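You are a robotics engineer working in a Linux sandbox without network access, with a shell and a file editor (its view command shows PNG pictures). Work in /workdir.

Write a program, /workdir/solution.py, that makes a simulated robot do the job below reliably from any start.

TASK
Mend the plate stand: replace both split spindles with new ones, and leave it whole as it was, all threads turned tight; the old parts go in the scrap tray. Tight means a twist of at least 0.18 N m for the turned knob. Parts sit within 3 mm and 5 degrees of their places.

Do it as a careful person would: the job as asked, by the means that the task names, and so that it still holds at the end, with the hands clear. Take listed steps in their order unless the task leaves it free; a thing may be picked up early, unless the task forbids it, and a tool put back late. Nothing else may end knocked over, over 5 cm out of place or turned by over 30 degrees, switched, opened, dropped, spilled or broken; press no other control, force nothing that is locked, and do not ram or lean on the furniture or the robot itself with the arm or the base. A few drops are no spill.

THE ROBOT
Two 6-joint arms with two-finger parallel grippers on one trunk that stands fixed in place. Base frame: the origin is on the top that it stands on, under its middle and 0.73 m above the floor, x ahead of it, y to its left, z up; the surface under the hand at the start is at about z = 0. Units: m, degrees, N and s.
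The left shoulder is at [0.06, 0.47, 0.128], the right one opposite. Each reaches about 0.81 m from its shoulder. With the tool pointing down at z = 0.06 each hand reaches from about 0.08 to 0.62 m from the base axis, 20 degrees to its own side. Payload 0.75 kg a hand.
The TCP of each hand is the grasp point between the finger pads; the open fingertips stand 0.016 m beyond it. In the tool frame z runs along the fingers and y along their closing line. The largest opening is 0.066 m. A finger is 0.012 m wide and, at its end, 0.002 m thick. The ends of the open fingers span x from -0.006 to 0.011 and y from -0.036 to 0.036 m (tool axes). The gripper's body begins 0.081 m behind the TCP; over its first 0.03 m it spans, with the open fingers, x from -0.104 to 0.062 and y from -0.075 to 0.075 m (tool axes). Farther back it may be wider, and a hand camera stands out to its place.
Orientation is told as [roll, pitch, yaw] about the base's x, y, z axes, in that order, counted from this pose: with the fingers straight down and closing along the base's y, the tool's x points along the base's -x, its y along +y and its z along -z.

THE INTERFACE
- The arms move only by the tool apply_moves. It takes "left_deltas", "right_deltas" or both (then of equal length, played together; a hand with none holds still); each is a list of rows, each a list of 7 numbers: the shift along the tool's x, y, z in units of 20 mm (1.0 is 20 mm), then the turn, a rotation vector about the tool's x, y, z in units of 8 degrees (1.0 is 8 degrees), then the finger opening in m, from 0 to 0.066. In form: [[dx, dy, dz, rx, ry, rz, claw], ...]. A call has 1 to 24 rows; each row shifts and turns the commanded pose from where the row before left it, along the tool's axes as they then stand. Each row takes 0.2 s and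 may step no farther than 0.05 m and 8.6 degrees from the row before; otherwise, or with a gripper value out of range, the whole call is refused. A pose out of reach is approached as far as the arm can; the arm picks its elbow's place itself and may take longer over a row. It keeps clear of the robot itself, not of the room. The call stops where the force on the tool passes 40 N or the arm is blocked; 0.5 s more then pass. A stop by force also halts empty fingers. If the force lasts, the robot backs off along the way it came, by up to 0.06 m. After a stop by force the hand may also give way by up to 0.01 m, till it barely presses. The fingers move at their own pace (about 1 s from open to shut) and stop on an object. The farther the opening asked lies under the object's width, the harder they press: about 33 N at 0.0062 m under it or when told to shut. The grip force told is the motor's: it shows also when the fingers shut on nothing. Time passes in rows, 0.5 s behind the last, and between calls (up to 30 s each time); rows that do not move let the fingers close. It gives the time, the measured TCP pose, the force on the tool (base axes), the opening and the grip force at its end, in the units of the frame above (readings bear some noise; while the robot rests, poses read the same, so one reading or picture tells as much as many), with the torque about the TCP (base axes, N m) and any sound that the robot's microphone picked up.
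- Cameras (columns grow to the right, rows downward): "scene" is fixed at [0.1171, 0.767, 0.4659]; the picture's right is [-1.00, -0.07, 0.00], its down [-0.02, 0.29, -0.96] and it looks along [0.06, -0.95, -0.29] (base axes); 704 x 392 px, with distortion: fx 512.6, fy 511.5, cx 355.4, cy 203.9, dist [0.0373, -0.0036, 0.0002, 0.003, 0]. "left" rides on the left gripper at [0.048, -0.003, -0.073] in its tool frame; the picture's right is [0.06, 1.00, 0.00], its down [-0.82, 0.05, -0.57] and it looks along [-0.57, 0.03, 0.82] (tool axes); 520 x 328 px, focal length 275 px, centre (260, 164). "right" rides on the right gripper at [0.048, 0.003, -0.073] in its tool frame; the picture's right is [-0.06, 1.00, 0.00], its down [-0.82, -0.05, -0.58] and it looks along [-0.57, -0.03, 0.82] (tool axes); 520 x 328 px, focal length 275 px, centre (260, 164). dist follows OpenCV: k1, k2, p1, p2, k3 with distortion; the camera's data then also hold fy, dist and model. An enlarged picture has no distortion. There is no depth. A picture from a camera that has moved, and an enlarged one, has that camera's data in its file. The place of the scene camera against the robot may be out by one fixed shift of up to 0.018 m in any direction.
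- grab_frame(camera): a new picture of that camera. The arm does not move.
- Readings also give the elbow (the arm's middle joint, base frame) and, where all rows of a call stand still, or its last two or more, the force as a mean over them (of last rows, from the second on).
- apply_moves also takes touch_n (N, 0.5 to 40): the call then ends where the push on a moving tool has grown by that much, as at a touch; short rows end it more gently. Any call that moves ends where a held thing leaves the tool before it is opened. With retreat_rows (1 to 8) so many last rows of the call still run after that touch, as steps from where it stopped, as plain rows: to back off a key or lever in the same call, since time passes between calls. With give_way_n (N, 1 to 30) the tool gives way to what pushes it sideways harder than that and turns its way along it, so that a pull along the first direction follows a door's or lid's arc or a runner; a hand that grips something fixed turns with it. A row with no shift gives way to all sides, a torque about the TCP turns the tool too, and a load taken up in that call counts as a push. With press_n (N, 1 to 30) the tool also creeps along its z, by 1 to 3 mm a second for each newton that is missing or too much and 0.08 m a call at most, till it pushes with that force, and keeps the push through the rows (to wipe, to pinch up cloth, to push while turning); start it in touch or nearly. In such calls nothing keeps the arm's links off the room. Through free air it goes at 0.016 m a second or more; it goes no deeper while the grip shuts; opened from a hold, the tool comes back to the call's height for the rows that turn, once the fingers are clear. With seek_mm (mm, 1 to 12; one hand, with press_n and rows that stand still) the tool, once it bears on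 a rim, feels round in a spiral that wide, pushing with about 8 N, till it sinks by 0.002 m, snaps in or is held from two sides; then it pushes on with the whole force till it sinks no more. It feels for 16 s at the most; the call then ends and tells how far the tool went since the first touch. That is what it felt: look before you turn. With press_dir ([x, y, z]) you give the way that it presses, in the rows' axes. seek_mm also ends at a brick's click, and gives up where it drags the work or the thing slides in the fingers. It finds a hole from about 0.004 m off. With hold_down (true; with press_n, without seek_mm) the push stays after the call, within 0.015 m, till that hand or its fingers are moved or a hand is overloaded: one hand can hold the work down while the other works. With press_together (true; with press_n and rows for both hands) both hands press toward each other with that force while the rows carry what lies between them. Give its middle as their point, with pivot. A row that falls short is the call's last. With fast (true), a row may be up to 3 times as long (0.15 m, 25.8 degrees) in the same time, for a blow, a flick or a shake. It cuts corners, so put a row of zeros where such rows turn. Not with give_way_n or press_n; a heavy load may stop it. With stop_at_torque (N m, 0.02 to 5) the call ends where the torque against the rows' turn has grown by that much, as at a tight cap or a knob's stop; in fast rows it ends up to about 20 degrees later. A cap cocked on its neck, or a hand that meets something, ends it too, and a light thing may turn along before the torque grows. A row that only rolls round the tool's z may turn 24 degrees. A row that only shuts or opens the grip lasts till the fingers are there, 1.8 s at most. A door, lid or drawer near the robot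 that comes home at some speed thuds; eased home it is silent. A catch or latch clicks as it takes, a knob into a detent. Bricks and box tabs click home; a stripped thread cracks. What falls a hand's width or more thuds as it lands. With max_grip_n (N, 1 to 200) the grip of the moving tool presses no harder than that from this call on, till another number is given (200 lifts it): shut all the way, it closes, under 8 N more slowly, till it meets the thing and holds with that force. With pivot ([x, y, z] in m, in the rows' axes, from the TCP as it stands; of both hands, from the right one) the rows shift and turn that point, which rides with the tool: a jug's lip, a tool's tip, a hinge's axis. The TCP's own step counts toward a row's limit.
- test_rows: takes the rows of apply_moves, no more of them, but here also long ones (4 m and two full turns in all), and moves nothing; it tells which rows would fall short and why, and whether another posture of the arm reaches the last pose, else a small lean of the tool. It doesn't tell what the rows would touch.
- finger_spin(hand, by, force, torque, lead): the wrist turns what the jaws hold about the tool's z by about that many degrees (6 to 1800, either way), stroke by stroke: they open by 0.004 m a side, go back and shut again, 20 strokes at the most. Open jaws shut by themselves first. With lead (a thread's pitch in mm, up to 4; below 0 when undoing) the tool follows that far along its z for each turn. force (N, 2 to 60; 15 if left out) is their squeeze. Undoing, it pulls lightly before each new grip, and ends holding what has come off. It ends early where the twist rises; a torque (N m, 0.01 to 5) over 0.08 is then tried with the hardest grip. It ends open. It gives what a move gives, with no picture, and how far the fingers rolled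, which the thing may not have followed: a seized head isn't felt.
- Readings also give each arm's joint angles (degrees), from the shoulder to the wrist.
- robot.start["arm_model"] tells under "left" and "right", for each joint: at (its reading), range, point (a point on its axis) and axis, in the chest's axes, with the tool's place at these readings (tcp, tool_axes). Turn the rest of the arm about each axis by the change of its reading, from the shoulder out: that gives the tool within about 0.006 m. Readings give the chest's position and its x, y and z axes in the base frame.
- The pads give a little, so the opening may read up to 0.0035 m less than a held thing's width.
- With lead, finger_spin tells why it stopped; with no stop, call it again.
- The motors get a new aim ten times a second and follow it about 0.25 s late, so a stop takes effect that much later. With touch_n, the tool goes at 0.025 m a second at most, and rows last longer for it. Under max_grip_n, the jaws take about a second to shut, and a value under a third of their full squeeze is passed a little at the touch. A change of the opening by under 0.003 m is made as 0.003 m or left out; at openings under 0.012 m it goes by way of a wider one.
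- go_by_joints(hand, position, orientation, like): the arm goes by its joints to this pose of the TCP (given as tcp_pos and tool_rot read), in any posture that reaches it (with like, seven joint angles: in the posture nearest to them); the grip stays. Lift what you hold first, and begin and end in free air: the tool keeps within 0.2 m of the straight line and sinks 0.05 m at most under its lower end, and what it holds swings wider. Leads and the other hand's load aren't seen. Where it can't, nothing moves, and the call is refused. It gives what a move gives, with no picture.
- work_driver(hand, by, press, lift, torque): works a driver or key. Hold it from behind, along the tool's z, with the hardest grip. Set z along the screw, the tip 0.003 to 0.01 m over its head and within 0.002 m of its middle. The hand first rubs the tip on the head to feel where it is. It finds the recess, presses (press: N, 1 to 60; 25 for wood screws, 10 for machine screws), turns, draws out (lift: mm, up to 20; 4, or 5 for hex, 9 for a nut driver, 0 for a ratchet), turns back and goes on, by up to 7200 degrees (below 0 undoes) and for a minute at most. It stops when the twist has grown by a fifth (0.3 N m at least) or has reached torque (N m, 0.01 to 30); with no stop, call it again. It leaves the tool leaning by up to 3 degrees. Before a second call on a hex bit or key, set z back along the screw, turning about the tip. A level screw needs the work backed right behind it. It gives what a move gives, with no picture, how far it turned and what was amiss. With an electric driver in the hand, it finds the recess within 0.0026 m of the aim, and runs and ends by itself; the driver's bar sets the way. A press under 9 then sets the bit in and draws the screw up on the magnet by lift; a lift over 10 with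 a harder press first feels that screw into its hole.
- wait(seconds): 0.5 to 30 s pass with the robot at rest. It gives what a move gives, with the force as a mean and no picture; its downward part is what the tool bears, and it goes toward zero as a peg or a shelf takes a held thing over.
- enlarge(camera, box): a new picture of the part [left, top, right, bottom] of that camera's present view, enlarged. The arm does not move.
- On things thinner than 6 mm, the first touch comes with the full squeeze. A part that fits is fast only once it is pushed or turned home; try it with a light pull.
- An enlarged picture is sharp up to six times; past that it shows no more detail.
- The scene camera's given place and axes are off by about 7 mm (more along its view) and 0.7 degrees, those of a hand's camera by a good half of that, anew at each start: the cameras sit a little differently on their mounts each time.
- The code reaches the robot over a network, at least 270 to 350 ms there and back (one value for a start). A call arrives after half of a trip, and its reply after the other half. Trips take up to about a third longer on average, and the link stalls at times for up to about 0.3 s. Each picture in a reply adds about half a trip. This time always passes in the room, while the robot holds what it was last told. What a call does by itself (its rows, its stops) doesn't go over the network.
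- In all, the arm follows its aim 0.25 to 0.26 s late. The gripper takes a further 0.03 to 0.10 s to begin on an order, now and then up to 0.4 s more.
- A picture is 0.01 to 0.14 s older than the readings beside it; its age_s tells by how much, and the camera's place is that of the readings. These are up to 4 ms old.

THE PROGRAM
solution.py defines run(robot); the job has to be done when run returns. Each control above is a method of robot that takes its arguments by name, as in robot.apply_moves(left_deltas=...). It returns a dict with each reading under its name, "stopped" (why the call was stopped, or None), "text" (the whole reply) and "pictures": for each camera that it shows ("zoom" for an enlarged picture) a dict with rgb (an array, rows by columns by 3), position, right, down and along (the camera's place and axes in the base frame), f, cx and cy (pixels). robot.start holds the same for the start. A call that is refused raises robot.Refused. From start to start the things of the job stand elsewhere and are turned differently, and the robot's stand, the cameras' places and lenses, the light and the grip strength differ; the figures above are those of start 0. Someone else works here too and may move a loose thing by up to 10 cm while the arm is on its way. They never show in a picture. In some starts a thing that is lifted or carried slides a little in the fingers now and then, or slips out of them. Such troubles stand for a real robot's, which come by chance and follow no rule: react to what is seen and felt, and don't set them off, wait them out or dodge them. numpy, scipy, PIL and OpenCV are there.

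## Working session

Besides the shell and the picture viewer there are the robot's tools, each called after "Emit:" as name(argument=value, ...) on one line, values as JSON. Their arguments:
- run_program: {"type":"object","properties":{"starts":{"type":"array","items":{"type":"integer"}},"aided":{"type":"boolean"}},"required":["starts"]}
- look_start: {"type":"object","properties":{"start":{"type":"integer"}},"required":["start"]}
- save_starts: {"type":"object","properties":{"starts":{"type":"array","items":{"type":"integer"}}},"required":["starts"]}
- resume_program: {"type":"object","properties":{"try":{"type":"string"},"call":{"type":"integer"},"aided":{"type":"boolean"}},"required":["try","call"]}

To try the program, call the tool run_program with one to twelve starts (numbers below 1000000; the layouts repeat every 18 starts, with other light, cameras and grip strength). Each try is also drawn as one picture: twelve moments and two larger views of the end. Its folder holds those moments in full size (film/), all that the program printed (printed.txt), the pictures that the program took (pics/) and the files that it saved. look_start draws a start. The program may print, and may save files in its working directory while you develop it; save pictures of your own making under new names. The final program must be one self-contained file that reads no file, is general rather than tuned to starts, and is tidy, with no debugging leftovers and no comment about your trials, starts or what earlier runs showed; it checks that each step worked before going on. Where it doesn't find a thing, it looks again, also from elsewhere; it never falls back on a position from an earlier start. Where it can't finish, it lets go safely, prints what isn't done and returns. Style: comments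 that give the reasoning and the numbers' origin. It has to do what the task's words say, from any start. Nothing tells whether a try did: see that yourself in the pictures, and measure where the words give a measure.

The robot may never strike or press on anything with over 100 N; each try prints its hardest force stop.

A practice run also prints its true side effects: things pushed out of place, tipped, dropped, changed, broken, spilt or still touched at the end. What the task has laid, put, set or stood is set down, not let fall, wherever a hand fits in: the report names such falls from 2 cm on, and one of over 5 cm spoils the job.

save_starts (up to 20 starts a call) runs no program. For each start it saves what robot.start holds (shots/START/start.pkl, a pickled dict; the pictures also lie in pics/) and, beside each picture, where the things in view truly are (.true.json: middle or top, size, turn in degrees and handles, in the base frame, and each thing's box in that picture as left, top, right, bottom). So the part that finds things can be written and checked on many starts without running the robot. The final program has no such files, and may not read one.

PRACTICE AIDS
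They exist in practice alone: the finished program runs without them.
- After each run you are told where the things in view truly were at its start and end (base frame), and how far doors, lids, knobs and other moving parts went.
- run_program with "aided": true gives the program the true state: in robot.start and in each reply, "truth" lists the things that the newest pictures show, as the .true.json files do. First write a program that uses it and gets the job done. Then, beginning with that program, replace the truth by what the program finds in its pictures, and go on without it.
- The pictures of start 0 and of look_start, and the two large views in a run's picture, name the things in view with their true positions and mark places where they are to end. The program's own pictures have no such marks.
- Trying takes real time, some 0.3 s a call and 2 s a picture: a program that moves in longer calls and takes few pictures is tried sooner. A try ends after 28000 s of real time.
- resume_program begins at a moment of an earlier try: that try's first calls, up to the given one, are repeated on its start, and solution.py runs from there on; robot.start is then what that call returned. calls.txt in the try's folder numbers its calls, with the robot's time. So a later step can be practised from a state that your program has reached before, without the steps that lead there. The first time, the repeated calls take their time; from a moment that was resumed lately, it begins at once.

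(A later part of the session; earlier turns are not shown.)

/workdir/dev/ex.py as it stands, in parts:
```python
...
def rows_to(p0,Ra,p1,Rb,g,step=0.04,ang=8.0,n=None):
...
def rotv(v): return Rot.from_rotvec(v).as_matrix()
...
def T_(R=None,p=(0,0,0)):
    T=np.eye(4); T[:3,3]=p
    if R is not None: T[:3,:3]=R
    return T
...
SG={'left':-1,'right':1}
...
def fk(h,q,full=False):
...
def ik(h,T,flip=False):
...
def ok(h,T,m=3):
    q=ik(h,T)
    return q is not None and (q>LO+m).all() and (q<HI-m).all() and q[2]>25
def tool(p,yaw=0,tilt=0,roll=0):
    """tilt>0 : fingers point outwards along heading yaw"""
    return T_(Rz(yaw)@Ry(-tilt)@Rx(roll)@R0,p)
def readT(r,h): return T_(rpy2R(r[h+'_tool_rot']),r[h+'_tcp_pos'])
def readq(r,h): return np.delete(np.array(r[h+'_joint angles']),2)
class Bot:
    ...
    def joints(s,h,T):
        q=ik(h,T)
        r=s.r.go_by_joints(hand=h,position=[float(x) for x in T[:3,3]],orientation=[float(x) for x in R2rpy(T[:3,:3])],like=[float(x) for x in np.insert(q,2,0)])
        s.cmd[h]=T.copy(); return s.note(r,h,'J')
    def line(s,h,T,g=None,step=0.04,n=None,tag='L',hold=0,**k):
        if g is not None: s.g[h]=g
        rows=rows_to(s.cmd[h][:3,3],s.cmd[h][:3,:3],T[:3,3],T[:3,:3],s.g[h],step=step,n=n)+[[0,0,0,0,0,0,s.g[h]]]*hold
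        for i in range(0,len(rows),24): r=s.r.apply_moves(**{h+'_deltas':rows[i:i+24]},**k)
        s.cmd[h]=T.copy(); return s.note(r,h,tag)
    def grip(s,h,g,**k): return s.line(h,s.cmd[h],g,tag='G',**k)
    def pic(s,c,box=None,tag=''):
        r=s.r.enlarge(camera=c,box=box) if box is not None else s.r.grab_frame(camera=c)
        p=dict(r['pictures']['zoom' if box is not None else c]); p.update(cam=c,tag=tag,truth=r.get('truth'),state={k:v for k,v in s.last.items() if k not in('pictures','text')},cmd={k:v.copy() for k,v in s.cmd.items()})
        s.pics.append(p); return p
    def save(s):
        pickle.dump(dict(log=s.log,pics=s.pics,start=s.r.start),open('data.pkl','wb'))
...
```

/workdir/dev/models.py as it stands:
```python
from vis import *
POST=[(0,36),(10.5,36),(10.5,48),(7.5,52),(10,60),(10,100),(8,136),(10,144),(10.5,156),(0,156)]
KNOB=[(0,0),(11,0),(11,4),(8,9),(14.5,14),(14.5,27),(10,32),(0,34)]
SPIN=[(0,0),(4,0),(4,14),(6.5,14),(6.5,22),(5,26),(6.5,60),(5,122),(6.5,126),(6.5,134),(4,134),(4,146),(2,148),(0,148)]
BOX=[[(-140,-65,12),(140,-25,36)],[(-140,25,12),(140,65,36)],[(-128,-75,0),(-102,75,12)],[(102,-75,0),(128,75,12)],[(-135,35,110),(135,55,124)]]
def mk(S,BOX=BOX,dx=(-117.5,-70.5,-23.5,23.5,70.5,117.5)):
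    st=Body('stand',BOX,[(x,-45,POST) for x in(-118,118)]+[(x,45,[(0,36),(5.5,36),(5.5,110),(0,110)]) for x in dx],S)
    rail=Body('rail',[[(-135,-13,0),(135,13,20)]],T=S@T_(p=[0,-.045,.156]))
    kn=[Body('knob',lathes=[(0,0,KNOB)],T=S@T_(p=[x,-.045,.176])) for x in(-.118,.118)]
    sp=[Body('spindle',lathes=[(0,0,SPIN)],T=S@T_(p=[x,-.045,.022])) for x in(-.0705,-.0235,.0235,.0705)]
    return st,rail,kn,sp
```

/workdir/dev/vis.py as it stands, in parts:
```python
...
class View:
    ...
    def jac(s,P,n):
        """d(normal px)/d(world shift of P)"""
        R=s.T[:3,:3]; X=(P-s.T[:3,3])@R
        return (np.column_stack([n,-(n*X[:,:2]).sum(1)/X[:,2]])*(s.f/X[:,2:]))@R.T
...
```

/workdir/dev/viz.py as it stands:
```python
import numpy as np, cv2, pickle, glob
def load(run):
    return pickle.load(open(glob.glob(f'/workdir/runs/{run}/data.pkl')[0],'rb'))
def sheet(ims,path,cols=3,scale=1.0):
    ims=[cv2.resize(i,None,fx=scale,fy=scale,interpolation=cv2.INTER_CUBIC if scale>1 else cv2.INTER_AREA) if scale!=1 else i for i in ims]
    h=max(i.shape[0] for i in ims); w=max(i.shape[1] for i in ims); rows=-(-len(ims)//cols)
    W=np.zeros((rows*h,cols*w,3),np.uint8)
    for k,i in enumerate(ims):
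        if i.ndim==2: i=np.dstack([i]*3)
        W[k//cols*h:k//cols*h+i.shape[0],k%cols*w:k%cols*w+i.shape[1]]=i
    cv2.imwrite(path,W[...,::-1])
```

```bash
cd /workdir/dev; cat > t4.py <<'E'
from models import *; from viz import *
from scipy.optimize import least_squares
V=pickle.load(open('/tmp/V.pkl','rb'))
def grav(h,q):
    T,ax,pt=fk(h,q,True)
    ms=[(1,0.8,(pt[1]+pt[2])/2),(2,0.6,(pt[2]+pt[3])/2),(5,0.9,pt[3]+T[:3,2]*0.07-T[:3,0]*0.015)]
    return np.array([sum(ax[j]@np.cross(c-pt[j],[0,0,-9.81*m]) for k,m,c in ms if k>=j) for j in range(6)])
def tw(x): return T_(rotv(np.radians(x[3:])),x[:3]/1000)
def run(s0,use,verbose=False):
    D=[]
    for s,p,S,v,q,n in V:
        h=p['cam']
        if s!=s0 or h=='scene' or n<300: continue
        Tt=readT(p['state'],h); q=ik(h,Tt)
        if q is None: continue
        qm=readq(p['state'],h)
        F=np.r_[p['state'][h+'_ft_force'],p['state'][h+'_ft_torque']]; tau=jac(h,q).T@F
        D.append((h,q,inv(Tt)@v.T0,v.T,grav(h,q),tau))
    names=[];sig=[]
    for h in SG:
        for nm,n,sg in[('q',6,2),('cam',6,[3,3,3,.4,.4,.4]),('g',6,[0,.5,.5,1,1,0]),('b',6,.3),('base',6,[3,3,3,1,1,1]),('tool',6,[3,3,3,2,2,2]),('sc',6,.02)]:
            names+=[(h,nm)]*n; sig+=list(np.broadcast_to(sg,n)*(nm in use))
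    names+=[('S','S')]*6; sig+=[.3,.3,.3,.0,.0,.3]; sig=np.array(sig,float)
    idx={k:[i for i,n in enumerate(names) if n==k] for k in set(names)}; act=sig>0
    def res(z):
        x=np.zeros(len(sig)); x[act]=z*sig[act]; out=[]
        for h,q,X,Tv,g,tau in D:
            P=lambda n:x[idx[(h,n)]]
            T=tw(x[idx[('S','S')]])@T_(p=SH(h))@tw(P('base'))@T_(p=-SH(h))@fk(h,q+P('q')+P('g')*g+P('b')*np.tanh(tau/np.array([.3,.5,.5,.05,.05,.05]))+P('sc')*q)@tw(P('tool'))@X@tw(P('cam'))
            E=inv(T)@Tv; w=Rot.from_matrix(E[:3,:3]).as_rotvec()
            out.append(np.r_[(E[:3,3]+np.cross(w,[0,-.05,.22]))*1000/[.4,.4,.8],np.degrees(w)/.2])
        return np.r_[np.concatenate(out),z]
    r=least_squares(res,np.zeros(act.sum()),loss='soft_l1'); R=r.fun[:6*len(D)].reshape(-1,6)*[.4,.4,.8,.2,.2,.2]
    print(s0,use,len(D),'cost',round(r.cost,1),'med abs',(np.median(abs(R),0)*1.48).round(2))
    if verbose:
        x=np.zeros(len(sig)); x[act]=r.x*sig[act]
        for k in sorted(idx):
            if sig[idx[k]].any(): print('     ',k,x[idx[k]].round(2))
for s in(0,2,6,13):
    for use in[('q','cam'),('q','cam','g'),('q','cam','g','b'),('q','cam','g','base'),('q','cam','g','tool'),('q','cam','g','b','tool','base'),('q','cam','g','b','tool','base','sc')]:
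        run(s,use,use==('q','cam','g','b','tool','base'))
E
python3 t4.py
```

```text
0 ('q', 'cam') 19 cost 37.7 med abs [0.27 0.23 0.71 0.27 0.16 0.09]
0 ('q', 'cam', 'g') 19 cost 35.6 med abs [0.19 0.15 0.45 0.26 0.12 0.11]
0 ('q', 'cam', 'g', 'b') 19 cost 31.7 med abs [0.18 0.2  0.56 0.18 0.12 0.09]
0 ('q', 'cam', 'g', 'base') 19 cost 20.6 med abs [0.13 0.22 0.36 0.1  0.12 0.05]
0 ('q', 'cam', 'g', 'tool') 19 cost 33.7 med abs [0.2  0.16 0.45 0.26 0.13 0.1 ]
0 ('q', 'cam', 'g', 'b', 'tool', 'base') 19 cost 18.7 med abs [0.13 0.16 0.37 0.09 0.1  0.05]
      ('S', 'S') [-0.02 -0.03  0.02  0.    0.    0.11]
      ('left', 'b') [ 0.01 -0.03  0.05 -0.02 -0.04 -0.01]
      ('left', 'base') [-2.08 -2.71  1.12 -0.28 -0.46 -0.23]
      ('left', 'cam') [ 0.32 -1.57 -0.68  0.03 -0.03  0.06]
      ('left', 'g') [ 0.   -0.    0.04  0.8  -0.15  0.  ]
      ('left', 'q') [ 0.98  0.36  0.08 -2.72 -1.49 -1.84]
      ('left', 'tool') [ 1.72  0.23  0.25 -0.04  0.05  1.84]
      ('right', 'b') [ 0.02  0.04 -0.03 -0.02  0.03  0.01]
      ('right', 'base') [ 0.12 -0.52  1.43 -0.02  0.49  0.02]
      ('right', 'cam') [ 0.28  0.7   0.95 -0.02 -0.03  0.03]
      ('right', 'g') [ 0.   -0.04  0.02  0.04  0.2   0.  ]
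      ('right', 'q') [ 0.08  0.04 -0.4  -0.62  0.67  1.61]
      ('right', 'tool') [-1.04  0.14  0.36  0.13  0.21  1.61]
0 ('q', 'cam', 'g', 'b', 'tool', 'base', 'sc') 19 cost 16.8 med abs [0.09 0.14 0.3  0.05 0.13 0.06]
2 ('q', 'cam') 19 cost 46.5 med abs [0.29 0.22 0.68 0.12 0.12 0.08]
2 ('q', 'cam', 'g') 19 cost 42.2 med abs [0.25 0.25 0.68 0.18 0.13 0.08]
2 ('q', 'cam', 'g', 'b') 19 cost 35.8 med abs [0.19 0.14 0.57 0.12 0.15 0.07]
2 ('q', 'cam', 'g', 'base') 19 cost 30.7 med abs [0.28 0.12 0.74 0.11 0.07 0.07]
2 ('q', 'cam', 'g', 'tool') 19 cost 41.1 med abs [0.24 0.26 0.7  0.17 0.13 0.08]
2 ('q', 'cam', 'g', 'b', 'tool', 'base') 19 cost 27.6 med abs [0.16 0.17 0.68 0.1  0.09 0.09]
      ('S', 'S') [-0.02  0.01 -0.02  0.    0.    0.04]
      ('left', 'b') [-0.    0.01  0.    0.04  0.01  0.03]
      ('left', 'base') [-1.42 -0.1  -0.37  0.1  -0.07 -0.05]
      ('left', 'cam') [-1.39  0.61 -0.23 -0.   -0.05  0.  ]
      ('left', 'g') [ 0.   -0.    0.03 -0.03 -0.1   0.  ]
      ('left', 'q') [ 0.19  0.25 -0.5  -0.25  0.02 -0.5 ]
      ('left', 'tool') [-0.5  -1.23 -0.51  0.23  0.21  0.5 ]
      ('right', 'b') [ 0.05 -0.09  0.04 -0.03  0.02  0.01]
      ('right', 'base') [-1.12  1.   -2.3  -0.46  1.01  0.12]
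      ('right', 'cam') [ 2.    0.63 -0.34 -0.02  0.02  0.03]
      ('right', 'g') [ 0.    0.01 -0.12 -0.75 -0.11  0.  ]
      ('right', 'q') [ 0.5  -1.14  0.46 -1.82 -0.44  1.01]
      ('right', 'tool') [-0.43  1.97 -0.65  0.06 -0.19  1.01]
2 ('q', 'cam', 'g', 'b', 'tool', 'base', 'sc') 19 cost 25.3 med abs [0.11 0.1  0.73 0.1  0.13 0.06]
6 ('q', 'cam') 19 cost 64.3 med abs [0.35 0.32 0.73 0.24 0.14 0.07]
6 ('q', 'cam', 'g') 19 cost 59.8 med abs [0.29 0.29 0.74 0.19 0.17 0.08]
6 ('q', 'cam', 'g', 'b') 19 cost 57.8 med abs [0.29 0.15 0.94 0.17 0.16 0.09]
6 ('q', 'cam', 'g', 'base') 19 cost 56.0 med abs [0.23 0.21 0.76 0.12 0.16 0.08]
6 ('q', 'cam', 'g', 'tool') 19 cost 58.1 med abs [0.28 0.27 0.76 0.19 0.17 0.08]
6 ('q', 'cam', 'g', 'b', 'tool', 'base') 19 cost 52.5 med abs [0.28 0.22 0.82 0.13 0.08 0.06]
      ('S', 'S') [-0.01 -0.02  0.    0.    0.    0.26]
      ('left', 'b') [ 0.01  0.01 -0.04 -0.02  0.04 -0.02]
      ('left', 'base') [-2.49 -1.24 -0.58  0.28 -0.04 -0.02]
      ('left', 'cam') [-2.72 -0.14  5.84  0.   -0.03 -0.02]
      ('left', 'g') [ 0.    0.01 -0.18 -0.14 -0.21  0.  ]
      ('left', 'q') [ 0.1  -0.21  0.66  0.24 -0.97  0.56]
      ('left', 'tool') [-1.88 -2.52  3.01 -0.09 -0.17 -0.56]
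      ('right', 'b') [-0.04  0.02 -0.   -0.08 -0.04 -0.01]
      ('right', 'base') [ 0.83 -1.12  0.81 -0.15  0.2   0.01]
      ('right', 'cam') [ 0.72 -1.04 -1.7   0.03  0.01  0.03]
      ('right', 'g') [ 0.   -0.07 -0.44 -0.69  0.64  0.  ]
      ('right', 'q') [ 0.04  0.34  1.53 -1.27  1.01  0.47]
      ('right', 'tool') [ 2.15  0.73 -0.52 -0.05  0.22  0.47]
6 ('q', 'cam', 'g', 'b', 'tool', 'base', 'sc') 19 cost 49.6 med abs [0.32 0.17 0.48 0.11 0.13 0.07]
13 ('q', 'cam') 19 cost 75.5 med abs [0.16 0.36 0.7  0.21 0.17 0.09]
13 ('q', 'cam', 'g') 19 cost 67.9 med abs [0.19 0.31 1.   0.24 0.18 0.13]
13 ('q', 'cam', 'g', 'b') 19 cost 66.2 med abs [0.25 0.35 0.92 0.24 0.15 0.12]
13 ('q', 'cam', 'g', 'base') 19 cost 54.3 med abs [0.26 0.24 0.8  0.12 0.16 0.1 ]
13 ('q', 'cam', 'g', 'tool') 19 cost 65.0 med abs [0.14 0.3  1.11 0.24 0.17 0.11]
13 ('q', 'cam', 'g', 'b', 'tool', 'base') 19 cost 51.5 med abs [0.31 0.19 0.58 0.11 0.14 0.08]
      ('S', 'S') [-0.05 -0.02  0.    0.    0.   -0.09]
      ('left', 'b') [ 0.03  0.03 -0.01 -0.05 -0.01 -0.02]
      ('left', 'base') [-2.98  0.   -0.3   0.16 -0.07 -0.01]
      ('left', 'cam') [-1.2   0.34 -3.39  0.   -0.02  0.  ]
      ('left', 'g') [ 0.    0.03  0.19  0.1  -0.07  0.  ]
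      ('left', 'q') [ 0.05 -0.31 -0.58  0.29 -1.1   0.07]
      ('left', 'tool') [ 1.05 -1.43 -2.84 -0.13  0.17 -0.07]
      ('right', 'b') [ 0.02  0.04 -0.08 -0.05  0.05  0.02]
      ('right', 'base') [-10.42  -3.69   0.79  -1.21   0.36  -0.02]
      ('right', 'cam') [ 0.26  0.51 -1.23 -0.04  0.03 -0.04]
      ('right', 'g') [ 0.   -0.06 -0.09  0.13 -0.73  0.  ]
      ('right', 'q') [-0.08  0.08 -0.42 -0.5  -2.32 -1.56]
      ('right', 'tool') [ 0.27  0.19 -1.2   0.19 -0.42 -1.56]
13 ('q', 'cam', 'g', 'b', 'tool', 'base', 'sc') 19 cost 48.1 med abs [0.3  0.2  0.7  0.14 0.15 0.07]
```

```bash
cd /workdir/dev; cat > t5.py <<'E'
from models import *; from viz import *
A=[];B=[];Q=[]
for s in(0,2,6,13):
    d=load(f'005_start{s}'); bad=set()
    for l in d['log']:
        h=l['h']; r=l['r']
        if 'out of reach' in r['text']: bad.add(h)
        if h in bad: continue
        q=ik(h,readT(r,h)); qc=ik(h,l['cmd'][h])
        F=np.r_[r[h+'_ft_force'],r[h+'_ft_torque']]
        A.append(qc-q); B.append(jac(h,q).T@F); Q.append((s,h))
        if s==0 or s==6: print(s,h,(qc-q).round(2),B[-1].round(2))
A=np.array(A);B=np.array(B)
for j in range(6):
    k=np.polyfit(B[:,j],A[:,j],1); print(j,k,np.std(A[:,j]-np.polyval(k,B[:,j])),np.percentile(abs(A[:,j]),[25,50,75]),np.percentile(abs(B[:,j]),[25,50,75]))
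E
python3 t5.py
```

```text
0 left [ 0.45 -0.19 -0.05 -0.55  0.01  0.01] [-0.04 -0.06 -1.85 -0.02 -0.87  0.07]
0 right [ 0.82 -0.19 -0.07 -0.88 -0.13  0.5 ] [ 0.03 -0.06 -1.7   0.11 -0.78  0.1 ]
0 left [ 0.03  0.62 -1.17  0.01 -0.11 -0.55] [-0.4   1.06  2.97  0.2   1.87  0.12]
0 left [ 0.08  0.6   0.08  0.56 -0.17  0.07] [-0.4  -1.3  -1.35 -0.26 -0.48 -0.1 ]
0 left [ 0.25  0.09 -0.26 -0.17 -0.3  -0.47] [-0.9   0.41  2.02  0.09  1.8   0.04]
0 left [-0.21 -0.29  0.7  -0.06 -0.69 -0.39] [-0.52  2.07  3.44  0.08  3.21  0.06]
0 left [ 0.22 -0.59  0.63 -0.17 -0.29  0.25] [ 0.06 -0.25 -2.68 -0.05 -1.9  -0.02]
0 left [ 0.19 -0.02 -0.13 -0.13 -0.44 -0.46] [-0.89  1.63  3.69  0.2   2.53  0.06]
0 left [-0.33 -1.21  0.92  0.54 -0.51 -0.59] [ 0.57 -0.87 -3.44  0.1  -2.5   0.11]
0 left [-0.18  0.42 -0.73  0.37  0.29  0.09] [ 0.06  1.52  3.56 -0.24  2.57 -0.02]
6 left [ 0.96  0.03 -0.18 -1.06 -0.02  0.5 ] [ 0.09 -0.09 -1.99  0.11 -0.95  0.11]
6 right [ 0.19 -0.67  0.62  0.06 -0.25  0.4 ] [-0.24  0.13 -1.77 -0.2  -0.95 -0.1 ]
6 right [ 0.25  0.01 -0.42  0.63 -0.31 -0.34] [ 0.21  0.46  2.56 -0.37  1.78  0.09]
6 right [-0.21 -0.17 -0.33  0.69  0.24  0.22] [-0.11 -0.2  -1.81 -0.38 -1.09 -0.05]
6 right [-0.24  0.1  -0.58  1.36 -0.05 -0.42] [ 0.71  0.86  2.6  -0.22  1.66  0.1 ]
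6 right [-0.44 -1.24  0.62  0.75 -0.63 -0.66] [-0.2  -0.66 -2.53  0.27 -1.37  0.09]
0 [-0.011   0.1769] 0.352357805001794 [0.1879 0.2427 0.4183] [0.1138 0.2079 0.4471]
1 [ 0.2457 -0.0112] 0.4858370724989267 [0.1003 0.2825 0.6591] [0.1702 0.5927 1.0001]
2 [-0.1604 -0.1994] 0.49234058525638424 [0.1807 0.5034 0.8041] [1.8089 2.267  2.685 ]
3 [-0.952  -0.0383] 0.48001522019395376 [0.0637 0.3608 0.5915] [0.0916 0.1412 0.2524]
4 [ 0.0095 -0.0374] 0.3454091126874386 [0.0877 0.2689 0.4278] [0.8928 1.4018 1.8543]
5 [-2.2287  0.0066] 0.3637095253297308 [0.2141 0.4045 0.4934] [0.0638 0.0925 0.1082]
```

```bash
cd /workdir; cat > solution.py <<'E'
import sys,io,contextlib; sys.path.insert(0,'/workdir/dev')
from ex import *
def run(robot):
    b=Bot(robot); rng=np.random.default_rng(1)
    park={h:tool([0.28,-0.44*SG[h],0.30]) for h in SG}
    out=[]
    with contextlib.redirect_stdout(io.StringIO()):
        for h in SG: b.joints(h,park[h])
        for h in SG:
            for g in(0.066,0.045,0.029,0.013,0.0):
                b.grip(h,g); b.pic(h,tag=f'gap{g}')
            b.grip(h,0.066)
        h='left'
        for k in range(14):
            T=tool([rng.uniform(.2,.32),rng.uniform(.1,.4),rng.uniform(.26,.3)],rng.uniform(-100,40),rng.uniform(0,15))
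            if not ok(h,T): continue
            b.line(h,T,tag='big')
            b.line(h,T_(p=rng.uniform(-1,1,3)*.004)@T,tag='small')
            b.line(h,b.cmd[h],tag='hold',hold=2)
        b.joints(h,tool([0.25,0.25,0.25]))
    def probe(Ts):
        rows=[];A=b.cmd[h]
        for T in Ts:
            rows+=rows_to(A[:3,3],A[:3,:3],T[:3,3],T[:3,:3],0.066,n=1); A=T
        r=robot.test_rows(left_deltas=rows); return r['text']
    for z in(0.03,0.15,0.25):
        for yaw,tilt in((0,0),(-90,0),(-150,0),(90,0),(-45,25),(0,25)):
            for bear in(0,45,90):
                u=np.array([np.cos(np.radians(bear)),np.sin(np.radians(bear)),0])
                Ts=[tool(u*r+[0,0,z],yaw,tilt) for r in np.arange(0.26,0.025,-0.01)]
                t=probe(Ts); out.append((z,yaw,tilt,bear,t))
                import re
                m=re.search(r'\(row (\d+): ([^;(]*)',t)
                print(z,yaw,tilt,bear,(round(0.27-0.01*int(m.group(1)),2),m.group(2)[-14:]) if m else t[:60])
    print(out[0][-1]); print(out[20][-1])
    b.save()
E
```

```text
(no output)
```

Emit:
run_program(starts=[13], aided=true)

```text
start 13: the program ran to its end; ended at 116 s after 121 calls; force stops 0; side effects: none; picture: runs/006_start13/film.png
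truly, at the start (base frame, m): plate stand middle [0.24, -0.037, 0.094], turned -99.0 degrees; top rail middle [0.196, -0.031, 0.166], turned -99.0 degrees; spindle middle [0.212, 0.169, 0.082], turned -62.0 degrees; spindle middle [0.2, -0.007, 0.096], turned -99.0 degrees; spindle middle [0.258, 0.193, 0.082], turned 38.0 degrees; spindle middle [0.185, -0.1, 0.096], turned -99.0 degrees; turned knob middle [0.214, 0.086, 0.193], turned -99.0 degrees; turned knob middle [0.178, -0.147, 0.193], turned -99.0 degrees; split spindle middle [0.207, 0.039, 0.096], turned -99.0 degrees; split spindle middle [0.192, -0.054, 0.096], turned -99.0 degrees; scrap tray top [0.26, -0.255, 0.004], turned -90.0 degrees; spindle block middle [0.235, 0.181, 0.011], turned -62.0 degrees; plate stand leaflet middle [0.51, -0.055, 0.133], turned -77.0 degrees; scrap tray middle [0.26, -0.255, 0.015], turned -90.0 degrees
truly, at the end (base frame, m): plate stand middle [0.24, -0.037, 0.094], turned -99.0 degrees; top rail middle [0.196, -0.031, 0.166], turned -99.0 degrees; spindle middle [0.212, 0.169, 0.082], turned -62.0 degrees; spindle middle [0.2, -0.007, 0.096], turned -99.0 degrees; spindle middle [0.258, 0.193, 0.082], turned 38.0 degrees; spindle middle [0.185, -0.1, 0.096], turned -99.0 degrees; turned knob middle [0.214, 0.086, 0.193], turned -99.0 degrees; turned knob middle [0.178, -0.147, 0.193], turned -99.0 degrees; split spindle middle [0.207, 0.039, 0.096], turned -99.0 degrees; split spindle middle [0.192, -0.054, 0.096], turned -99.0 degrees; spindle block middle [0.235, 0.181, 0.011], turned -62.0 degrees; scrap tray middle [0.26, -0.255, 0.015], turned -90.0 degrees; plate stand leaflet middle [0.51, -0.055, 0.133], turned -77.0 degrees
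")
0.03 0 0 45 (0.19, "e robot's body")
0.03 0 0 90 (0.26, "e robot's body")
0.03 -90 0 0 (0.16, "e robot's body")
0.03 -90 0 45 (0.19, "e robot's body")
0.03 -90 0 90 (0.26, "e robot's body")
0.03 -150 0 0 (0.16, "e robot's body")
0.03 -150 0 45 (0.19, "e robot's body")
0.03 -150 0 90 (0.26, "e robot's body")
0.03 90 0 0 (0.16, "e robot's body")
0.03 90 0 45 (0.19, "e robot's body")
0.03 90 0 90 (0.26, "e robot's body")
0.03 -45 25 0 (0.21, "e robot's body")
0.03 -45 25 45 (0.24, "e robot's body")
0.03 -45 25 90 (0.26, "e robot's body")
0.03 0 25 0 (0.25, "e robot's body")
0.03 0 25 45 (0.26, "e robot's body")
0.03 0 25 90 (0.26, "e robot's body")
0.15 0 0 0 (0.16, "e robot's body")
0.15 0 0 45 (0.19, "e robot's body")
0.15 0 0 90 (0.26, "e robot's body")
0.15 -90 0 0 (0.16, "e robot's body")
0.15 -90 0 45 (0.19, "e robot's body")
0.15 -90 0 90 (0.26, "e robot's body")
0.15 -150 0 0 (0.16, "e robot's body")
0.15 -150 0 45 (0.19, "e robot's body")
0.15 -150 0 90 (0.26, "e robot's body")
0.15 90 0 0 (0.16, "e robot's body")
0.15 90 0 45 (0.19, "e robot's body")
0.15 90 0 90 (0.26, "e robot's body")
0.15 -45 25 0 (0.21, "e robot's body")
0.15 -45 25 45 (0.24, "e robot's body")
0.15 -45 25 90 (0.26, "e robot's body")
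0.15 0 25 0 (0.25, "e robot's body")
0.15 0 25 45 (0.26, "e robot's body")
0.15 0 25 90 (0.26, "e robot's body")
0.25 0 0 0 (0.16, "e robot's body")
0.25 0 0 45 (0.19, "e robot's body")
0.25 0 0 90 (0.26, "e robot's body")
0.25 -90 0 0 (0.16, "e robot's body")
0.25 -90 0 45 (0.19, "e robot's body")
0.25 -90 0 90 (0.26, "e robot's body")
0.25 -150 0 0 (0.16, "e robot's body")
0.25 -150 0 45 (0.19, "e robot's body")
0.25 -150 0 90 (0.26, "e robot's body")
0.25 90 0 0 (0.16, "e robot's body")
0.25 90 0 45 (0.19, "e robot's body")
0.25 90 0 90 (0.26, "e robot's body")
0.25 -45 25 0 (0.21, "e robot's body")
0.25 -45 25 45 (0.24, "e robot's body")
0.25 -45 25 90 (0.26, "e robot's body")
0.25 0 25 0 (0.25, "e robot's body")
0.25 0 25 45 (0.26, "e robot's body")
0.25 0 25 90 (0.26, "e robot's body")
left hand would fall short: row 11, 12, 13, 14, 15, 16, 17, 18, 19, 20, 21, 22, 23, 24 (row 11: the arm would meet the robot's body; short by 0.01 m and 0.0 degrees; no clear posture reaches the last pose from here)
left hand would fall short: row 1, 2, 3, 4, 5, 6, 7, 8, 9, 10, 11, 12, 13, 14, 15, 16, 17, 18, 19, 20, 21, 22, 23, 24 (row 1: the arm would meet the robot's body; short by 0.119 m and 0.0 degrees; no clear posture reaches the last pose from here)
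```

```bash
cd /workdir; cat > solution.py <<'E'
import sys,io,contextlib,re; sys.path.insert(0,'/workdir/dev')
from ex import *
def run(robot):
    b=Bot(robot)
    with contextlib.redirect_stdout(io.StringIO()):
        for h in SG: b.joints(h,tool([0.28,-0.44*SG[h],0.30]))
    def probe(h,Ts):
        rows=[];A=b.cmd[h]
        for T in Ts:
            rows+=rows_to(A[:3,3],A[:3,:3],T[:3,3],T[:3,:3],0.066,n=1); A=T
        r=robot.test_rows(**{h+'_deltas':rows}); return r['text']
    for h in SG:
        for q2,q3 in((-40,130),(-15,100),(0,80),(15,60),(30,40),(45,40),(30,90),(60,30)):
            for sg in(1,-1):
                q1s=sg*np.r_[40,np.arange(72,95)]
                t=probe(h,[fk(h,np.array([q1,q2,q3,0,min(180-q2-q3,110),0])) for q1 in q1s])
                m=re.search(r'short: row ([\d, ]+)\(row (\d+): ([^;(]*)',t)
                print(h,q2,q3,(q1s[int(m.group(2))-1],len(m.group(1).split(',')),m.group(3)[-14:]) if m else t[:60])
    for h in SG:
        for p in([.126,.015,.197],[.108,.042,.197],[.148,.034,.197],[.127,-.118,.197],[0.001,.142,.14],[0.075,.027,.06]):
            print(h,p,probe(h,[tool(p)]))
    for p in([.126,.015,.26],[0.075,.027,.26],[0.0,.2,.26]):
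        try:
            r=robot.go_by_joints(hand='left',position=p,orientation=[0,0,0]); print(r['text'])
        except robot.Refused as e: print(p,'refused',e)
E
cd dev; cat > t6.py <<'E'
from models import *; from viz import *
d=load('006_start13')
sheet([p['rgb'] for p in d['pics']],'/tmp/a.png',5,0.8)
A=[];B=[];Tg=[];G=[];M=[]
ql=None
for l in d['log']:
    h=l['h']; r=l['r']
    if l['tag'] not in('big','small','hold'): continue
    q=ik(h,readT(r,h)); qc=ik(h,l['cmd'][h])
    F=np.r_[r[h+'_ft_force'],r[h+'_ft_torque']]
    Fm=r.get(h+'_mean force')
    A.append(qc-q); B.append(jac(h,q).T@F)
    if ql is not None and len(A)<20: print(l['tag'],'dq',(qc-ql).round(1),'lag',(qc-q).round(2),'tau',B[-1].round(2),(l['cmd'][h][:3,3]-r[h+'_tcp_pos'])*1000)
    ql=qc
E
python3 t6.py
```

```text
small dq [-0.6 -0.3  0.4  0.  -0.1 -0.6] lag [-0.37 -0.85  0.13  0.01 -0.23 -0.2 ] tau [ 0.33 -0.24 -1.74  0.35 -0.67  0.07] [-0.8948  1.9607  2.54  ]
hold dq [0. 0. 0. 0. 0. 0.] lag [-0.36 -0.82  0.09  0.01 -0.22 -0.19] tau [ 0.38 -0.2  -1.98  0.37 -0.89  0.09] [-0.7948  1.8607  2.64  ]
big dq [ 35.8  38.4 -44.9   1.    5.  -21.8] lag [ 0.12 -0.06 -1.59  0.06  0.54 -0.31] tau [-0.2   1.01  2.7  -0.05  1.63  0.12] [-0.2488 -1.8323  8.7405]
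small dq [-0.2  0.5 -0.7  0.   0.1 -0.2] lag [-0.06 -0.15 -1.3   0.06  0.34 -0.27] tau [0.04 0.51 2.89 0.07 2.09 0.12] [ 0.7587 -1.0067  7.8685]
hold dq [0. 0. 0. 0. 0. 0.] lag [-0.06 -0.18 -1.22  0.06  0.29 -0.28] tau [-0.45  0.92  2.87 -0.16  1.81  0.1 ] [ 0.7587 -0.9067  7.6685]
big dq [ -4.5 -30.2  38.7   4.2 -15.8 -42.4] lag [-0.28 -1.08  0.09  0.22 -0.36 -0.45] tau [ 0.18 -0.28 -2.04  0.13 -1.09  0.07] [-0.315   1.7339  5.2382]
small dq [ 0.3 -0.1 -0.7 -0.1  0.7  0.4] lag [ 0.06 -0.96 -0.8   0.09  0.01 -0.09] tau [ 0.1   0.54  0.27  0.02 -0.27 -0.01] [-0.5717 -0.2846  9.5841]
hold dq [0. 0. 0. 0. 0. 0.] lag [ 0.06 -0.96 -0.76  0.1  -0.03 -0.09] tau [ 0.28  0.78  0.17  0.18 -0.43 -0.01] [-0.5717 -0.2846  9.3841]
big dq [-27.4   7.   -9.    0.1  11.1 -25.3] lag [-0.38 -0.03 -1.04  0.11 -0.04 -0.59] tau [0.14 0.38 1.89 0.19 0.88 0.11] [ 3.2989 -0.063   5.6491]
small dq [-0.4  0.5  0.1  0.  -0.6 -0.4] lag [-0.4  -0.21 -0.91  0.08 -0.14 -0.51] tau [0.35 0.66 2.18 0.34 1.14 0.11] [3.0583 0.3655 5.876 ]
hold dq [0. 0. 0. 0. 0. 0.] lag [-0.37 -0.26 -0.84  0.08 -0.16 -0.48] tau [0.21 0.28 1.75 0.21 1.1  0.08] [2.7583 0.3655 5.776 ]
big dq [ 3.3 -7.2  5.5 -1.8  3.5 92.7] lag [ 0.23 -0.74 -0.16  0.13  0.06  0.37] tau [-0.1  -0.09 -1.79 -0.07 -0.91 -0.12] [-2.2812 -0.2951  4.1201]
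small dq [ 0.  -0.   0.7  0.  -0.7  0. ] lag [ 0.06 -0.64 -0.28  0.18 -0.    0.1 ] tau [-0.45 -0.   -1.78 -0.38 -0.95 -0.09] [-1.2525 -0.2204  4.3189]
hold dq [0. 0. 0. 0. 0. 0.] lag [ 0.05 -0.62 -0.34  0.18  0.03  0.09] tau [-0.23 -0.26 -2.06 -0.19 -0.94 -0.09] [-1.1525 -0.2204  4.5189]
big dq [ -12.1   -8.     6.7    9.    -7.8 -103.1] lag [-0.29 -0.49 -0.29  0.26  0.07 -0.45] tau [ 0.1  -0.38 -2.06  0.3  -0.95  0.12] [-0.5406  0.5899  3.8176]
small dq [-0.   0.1 -0.5  0.   0.4  0. ] lag [-0.18 -0.38 -0.76  0.14  0.04 -0.19] tau [0.16 0.45 0.72 0.06 0.05 0.06] [ 0.8353 -0.023   5.9419]
hold dq [0. 0. 0. 0. 0. 0.] lag [-0.17 -0.4  -0.7   0.13  0.   -0.18] tau [ 0.22  0.33  0.68  0.03  0.1  -0.01] [ 0.7353 -0.023   5.7419]
big dq [ 19.6  -2.9   0.8 -10.8   9.6  91.9] lag [ 0.33 -0.2  -0.66 -0.07  0.2   0.68] tau [-0.36  0.11  0.71 -0.38  0.18 -0.1 ] [-0.3494 -0.912   4.1315]
```

Emit:
run_program(starts=[13], aided=true)

```text
start 13: the program ran to its end; ended at 22 s after 49 calls; force stops 0; side effects: none; picture: runs/007_start13/film.png
truly, at the start (base frame, m): plate stand middle [0.24, -0.037, 0.094], turned -99.0 degrees; top rail middle [0.196, -0.031, 0.166], turned -99.0 degrees; spindle middle [0.212, 0.169, 0.082], turned -62.0 degrees; spindle middle [0.2, -0.007, 0.096], turned -99.0 degrees; spindle middle [0.258, 0.193, 0.082], turned 38.0 degrees; spindle middle [0.185, -0.1, 0.096], turned -99.0 degrees; turned knob middle [0.214, 0.086, 0.193], turned -99.0 degrees; turned knob middle [0.178, -0.147, 0.193], turned -99.0 degrees; split spindle middle [0.207, 0.039, 0.096], turned -99.0 degrees; split spindle middle [0.192, -0.054, 0.096], turned -99.0 degrees; scrap tray top [0.26, -0.255, 0.004], turned -90.0 degrees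; spindle block middle [0.235, 0.181, 0.011], turned -62.0 degrees; plate stand leaflet middle [0.51, -0.055, 0.133], turned -77.0 degrees; scrap tray middle [0.26, -0.255, 0.015], turned -90.0 degrees
truly, at the end (base frame, m): plate stand middle [0.24, -0.037, 0.094], turned -99.0 degrees; top rail middle [0.196, -0.031, 0.166], turned -99.0 degrees; spindle middle [0.212, 0.169, 0.082], turned -62.0 degrees; spindle middle [0.2, -0.007, 0.096], turned -99.0 degrees; spindle middle [0.258, 0.193, 0.082], turned 38.0 degrees; spindle middle [0.185, -0.1, 0.096], turned -99.0 degrees; turned knob middle [0.214, 0.086, 0.193], turned -99.0 degrees; turned knob middle [0.178, -0.147, 0.193], turned -99.0 degrees; split spindle middle [0.207, 0.039, 0.096], turned -99.0 degrees; split spindle middle [0.192, -0.054, 0.096], turned -99.0 degrees; scrap tray middle [0.26, -0.255, 0.015], turned -90.0 degrees; spindle block middle [0.235, 0.181, 0.011], turned -62.0 degrees
ould meet the robot's body; short by 0.027 m and 0.0 degrees; no clear posture reaches the last pose from here; it does with the tool turned by [-11.0, 11.0, 0.0] degrees about the base axes)
left [0.127, -0.118, 0.197] left hand would fall short: row 1 (row 1: the arm would meet the robot's body; short by 0.147 m and 0.0 degrees; no clear posture reaches the last pose from here)
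left [0.001, 0.142, 0.14] left hand would fall short: row 1 (row 1: the arm would meet the robot's body; short by 0.172 m and 0.0 degrees; no clear posture reaches the last pose from here)
left [0.075, 0.027, 0.06] left hand would fall short: row 1 (row 1: the arm would meet the robot's body; short by 0.153 m and 0.0 degrees; no clear posture reaches the last pose from here; it does with the tool turned by [0.0, 30.0, 0.0] degrees about the base axes)
right [0.126, 0.015, 0.197] right hand would fall short: row 1 (row 1: the arm would meet the robot's body; short by 0.091 m and 0.0 degrees; no clear posture reaches the last pose from here; it does with the tool turned by [0.0, 15.0, 0.0] degrees about the base axes)
right [0.108, 0.042, 0.197] right hand would fall short: row 1 (row 1: the arm would meet the robot's body; short by 0.132 m and 0.0 degrees; no clear posture reaches the last pose from here; it does with the tool turned by [21.0, 21.0, 0.0] degrees about the base axes)
right [0.148, 0.034, 0.197] right hand would fall short: row 1 (row 1: the arm would meet the robot's body; short by 0.061 m and 0.0 degrees; no clear posture reaches the last pose from here; it does with the tool turned by [11.0, 11.0, 0.0] degrees about the base axes)
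right [0.127, -0.118, 0.197] right hand would fall short: row 1 (row 1: the arm would meet the robot's body; short by 0.026 m and 0.0 degrees; no clear posture reaches the last pose from here; it does with the tool turned by [-11.0, 11.0, 0.0] degrees about the base axes)
right [0.001, 0.142, 0.14] right hand would fall short: row 1 (row 1: the arm would meet the robot's body; short by 0.325 m and 0.0 degrees; no clear posture reaches the last pose from here)
right [0.075, 0.027, 0.06] right hand would fall short: row 1 (row 1: the arm would meet the robot's body; short by 0.182 m and 0.0 degrees; no clear posture reaches the last pose from here)
[0.126, 0.015, 0.26] refused it found no way there; nothing moved
[0.075, 0.027, 0.26] refused it found no way there; nothing moved
[0.0, 0.2, 0.26] refused it found no way there; nothing moved
```

```bash
cd /workdir; cat runs/007*/printed.txt | cut -c1-250 | head -36
```

```text
left -40 130 (np.int64(78), 17, "e robot's body")
left -40 130 (np.int64(-72), 23, "e robot's body")
left -15 100 (np.int64(78), 17, "e robot's body")
left -15 100 (np.int64(-72), 23, "e robot's body")
left 0 80 (np.int64(78), 17, "e robot's body")
left 0 80 (np.int64(-72), 23, "e robot's body")
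left 15 60 (np.int64(78), 17, "e robot's body")
left 15 60 (np.int64(-72), 23, "e robot's body")
left 30 40 (np.int64(78), 17, "e robot's body")
left 30 40 (np.int64(-72), 23, "e robot's body")
left 45 40 (np.int64(78), 17, "e robot's body")
left 45 40 (np.int64(-72), 23, "e robot's body")
left 30 90 (np.int64(78), 17, "e robot's body")
left 30 90 (np.int64(-72), 23, "e robot's body")
left 60 30 (np.int64(78), 17, "e robot's body")
left 60 30 (np.int64(-72), 23, "e robot's body")
right -40 130 (np.int64(78), 17, "e robot's body")
right -40 130 (np.int64(-72), 23, "e robot's body")
right -15 100 (np.int64(78), 17, "e robot's body")
right -15 100 (np.int64(-72), 23, "e robot's body")
right 0 80 (np.int64(78), 17, "e robot's body")
right 0 80 (np.int64(-72), 23, "e robot's body")
right 15 60 (np.int64(78), 17, "e robot's body")
right 15 60 (np.int64(-72), 23, "e robot's body")
right 30 40 (np.int64(78), 17, "e robot's body")
right 30 40 (np.int64(-72), 23, "e robot's body")
right 45 40 (np.int64(78), 17, "e robot's body")
right 45 40 (np.int64(-72), 23, "e robot's body")
right 30 90 (np.int64(78), 17, "e robot's body")
right 30 90 (np.int64(-72), 23, "e robot's body")
right 60 30 (np.int64(78), 17, "e robot's body")
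right 60 30 (np.int64(-72), 23, "e robot's body")
left [0.126, 0.015, 0.197] left hand would fall short: row 1 (row 1: the arm would meet the robot's body; short by 0.074 m and 0.0 degrees; no clear posture reaches the last pose from here; it does with the tool turned by [-11.0, 11.0, 0.0] degrees a
left [0.108, 0.042, 0.197] left hand would fall short: row 1 (row 1: the arm would meet the robot's body; short by 0.087 m and 0.0 degrees; no clear posture reaches the last pose from here; it does with the tool turned by [-21.0, 21.0, 0.0] degrees a
left [0.148, 0.034, 0.197] left hand would fall short: row 1 (row 1: the arm would meet the robot's body; short by 0.027 m and 0.0 degrees; no clear posture reaches the last pose from here; it does with the tool turned by [-11.0, 11.0, 0.0] degrees a
left [0.127, -0.118, 0.197] left hand would fall short: row 1 (row 1: the arm would meet the robot's body; short by 0.147 m and 0.0 degrees; no clear posture reaches the last pose from here)
```

View /tmp/a.png

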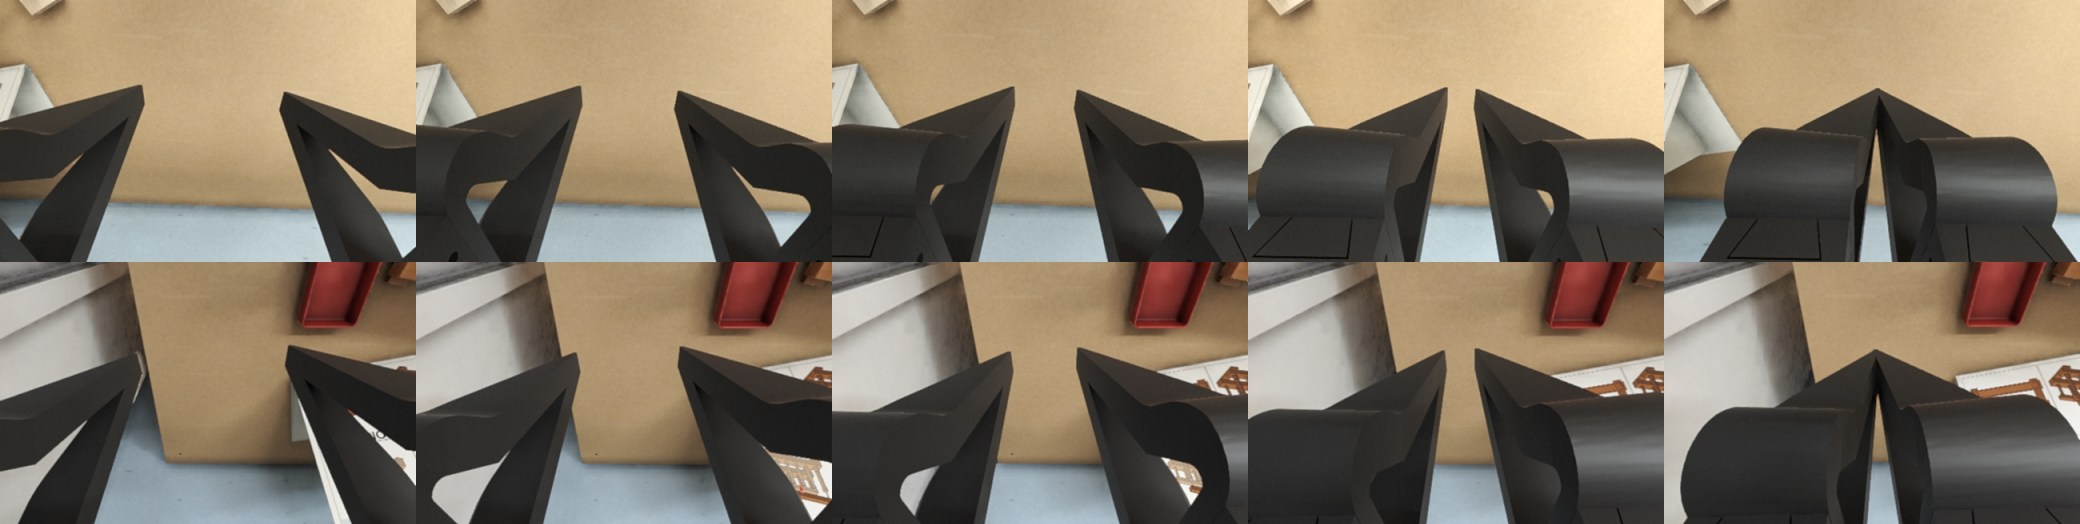

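```bash
cd /workdir/dev; python3 -c "
from viz import *
d=load('006_start13')
ims=[np.clip((p['rgb']/255.)**0.55*255,0,255).astype(np.uint8) for p in d['pics']]
sheet([ims[0],ims[2],ims[3],ims[4]],'/tmp/a.png',2,1.8)
print([p['state']['left_finger_gap'] for p in d['pics']],[p['state']['right_finger_gap'] for p in d['pics']])
"
```

```text
[0.066, 0.045, 0.029, 0.013, 0.0, 0.0657, 0.0657, 0.0657, 0.0657, 0.0657] [0.066, 0.066, 0.066, 0.066, 0.066, 0.066, 0.045, 0.029, 0.013, 0.0]
```

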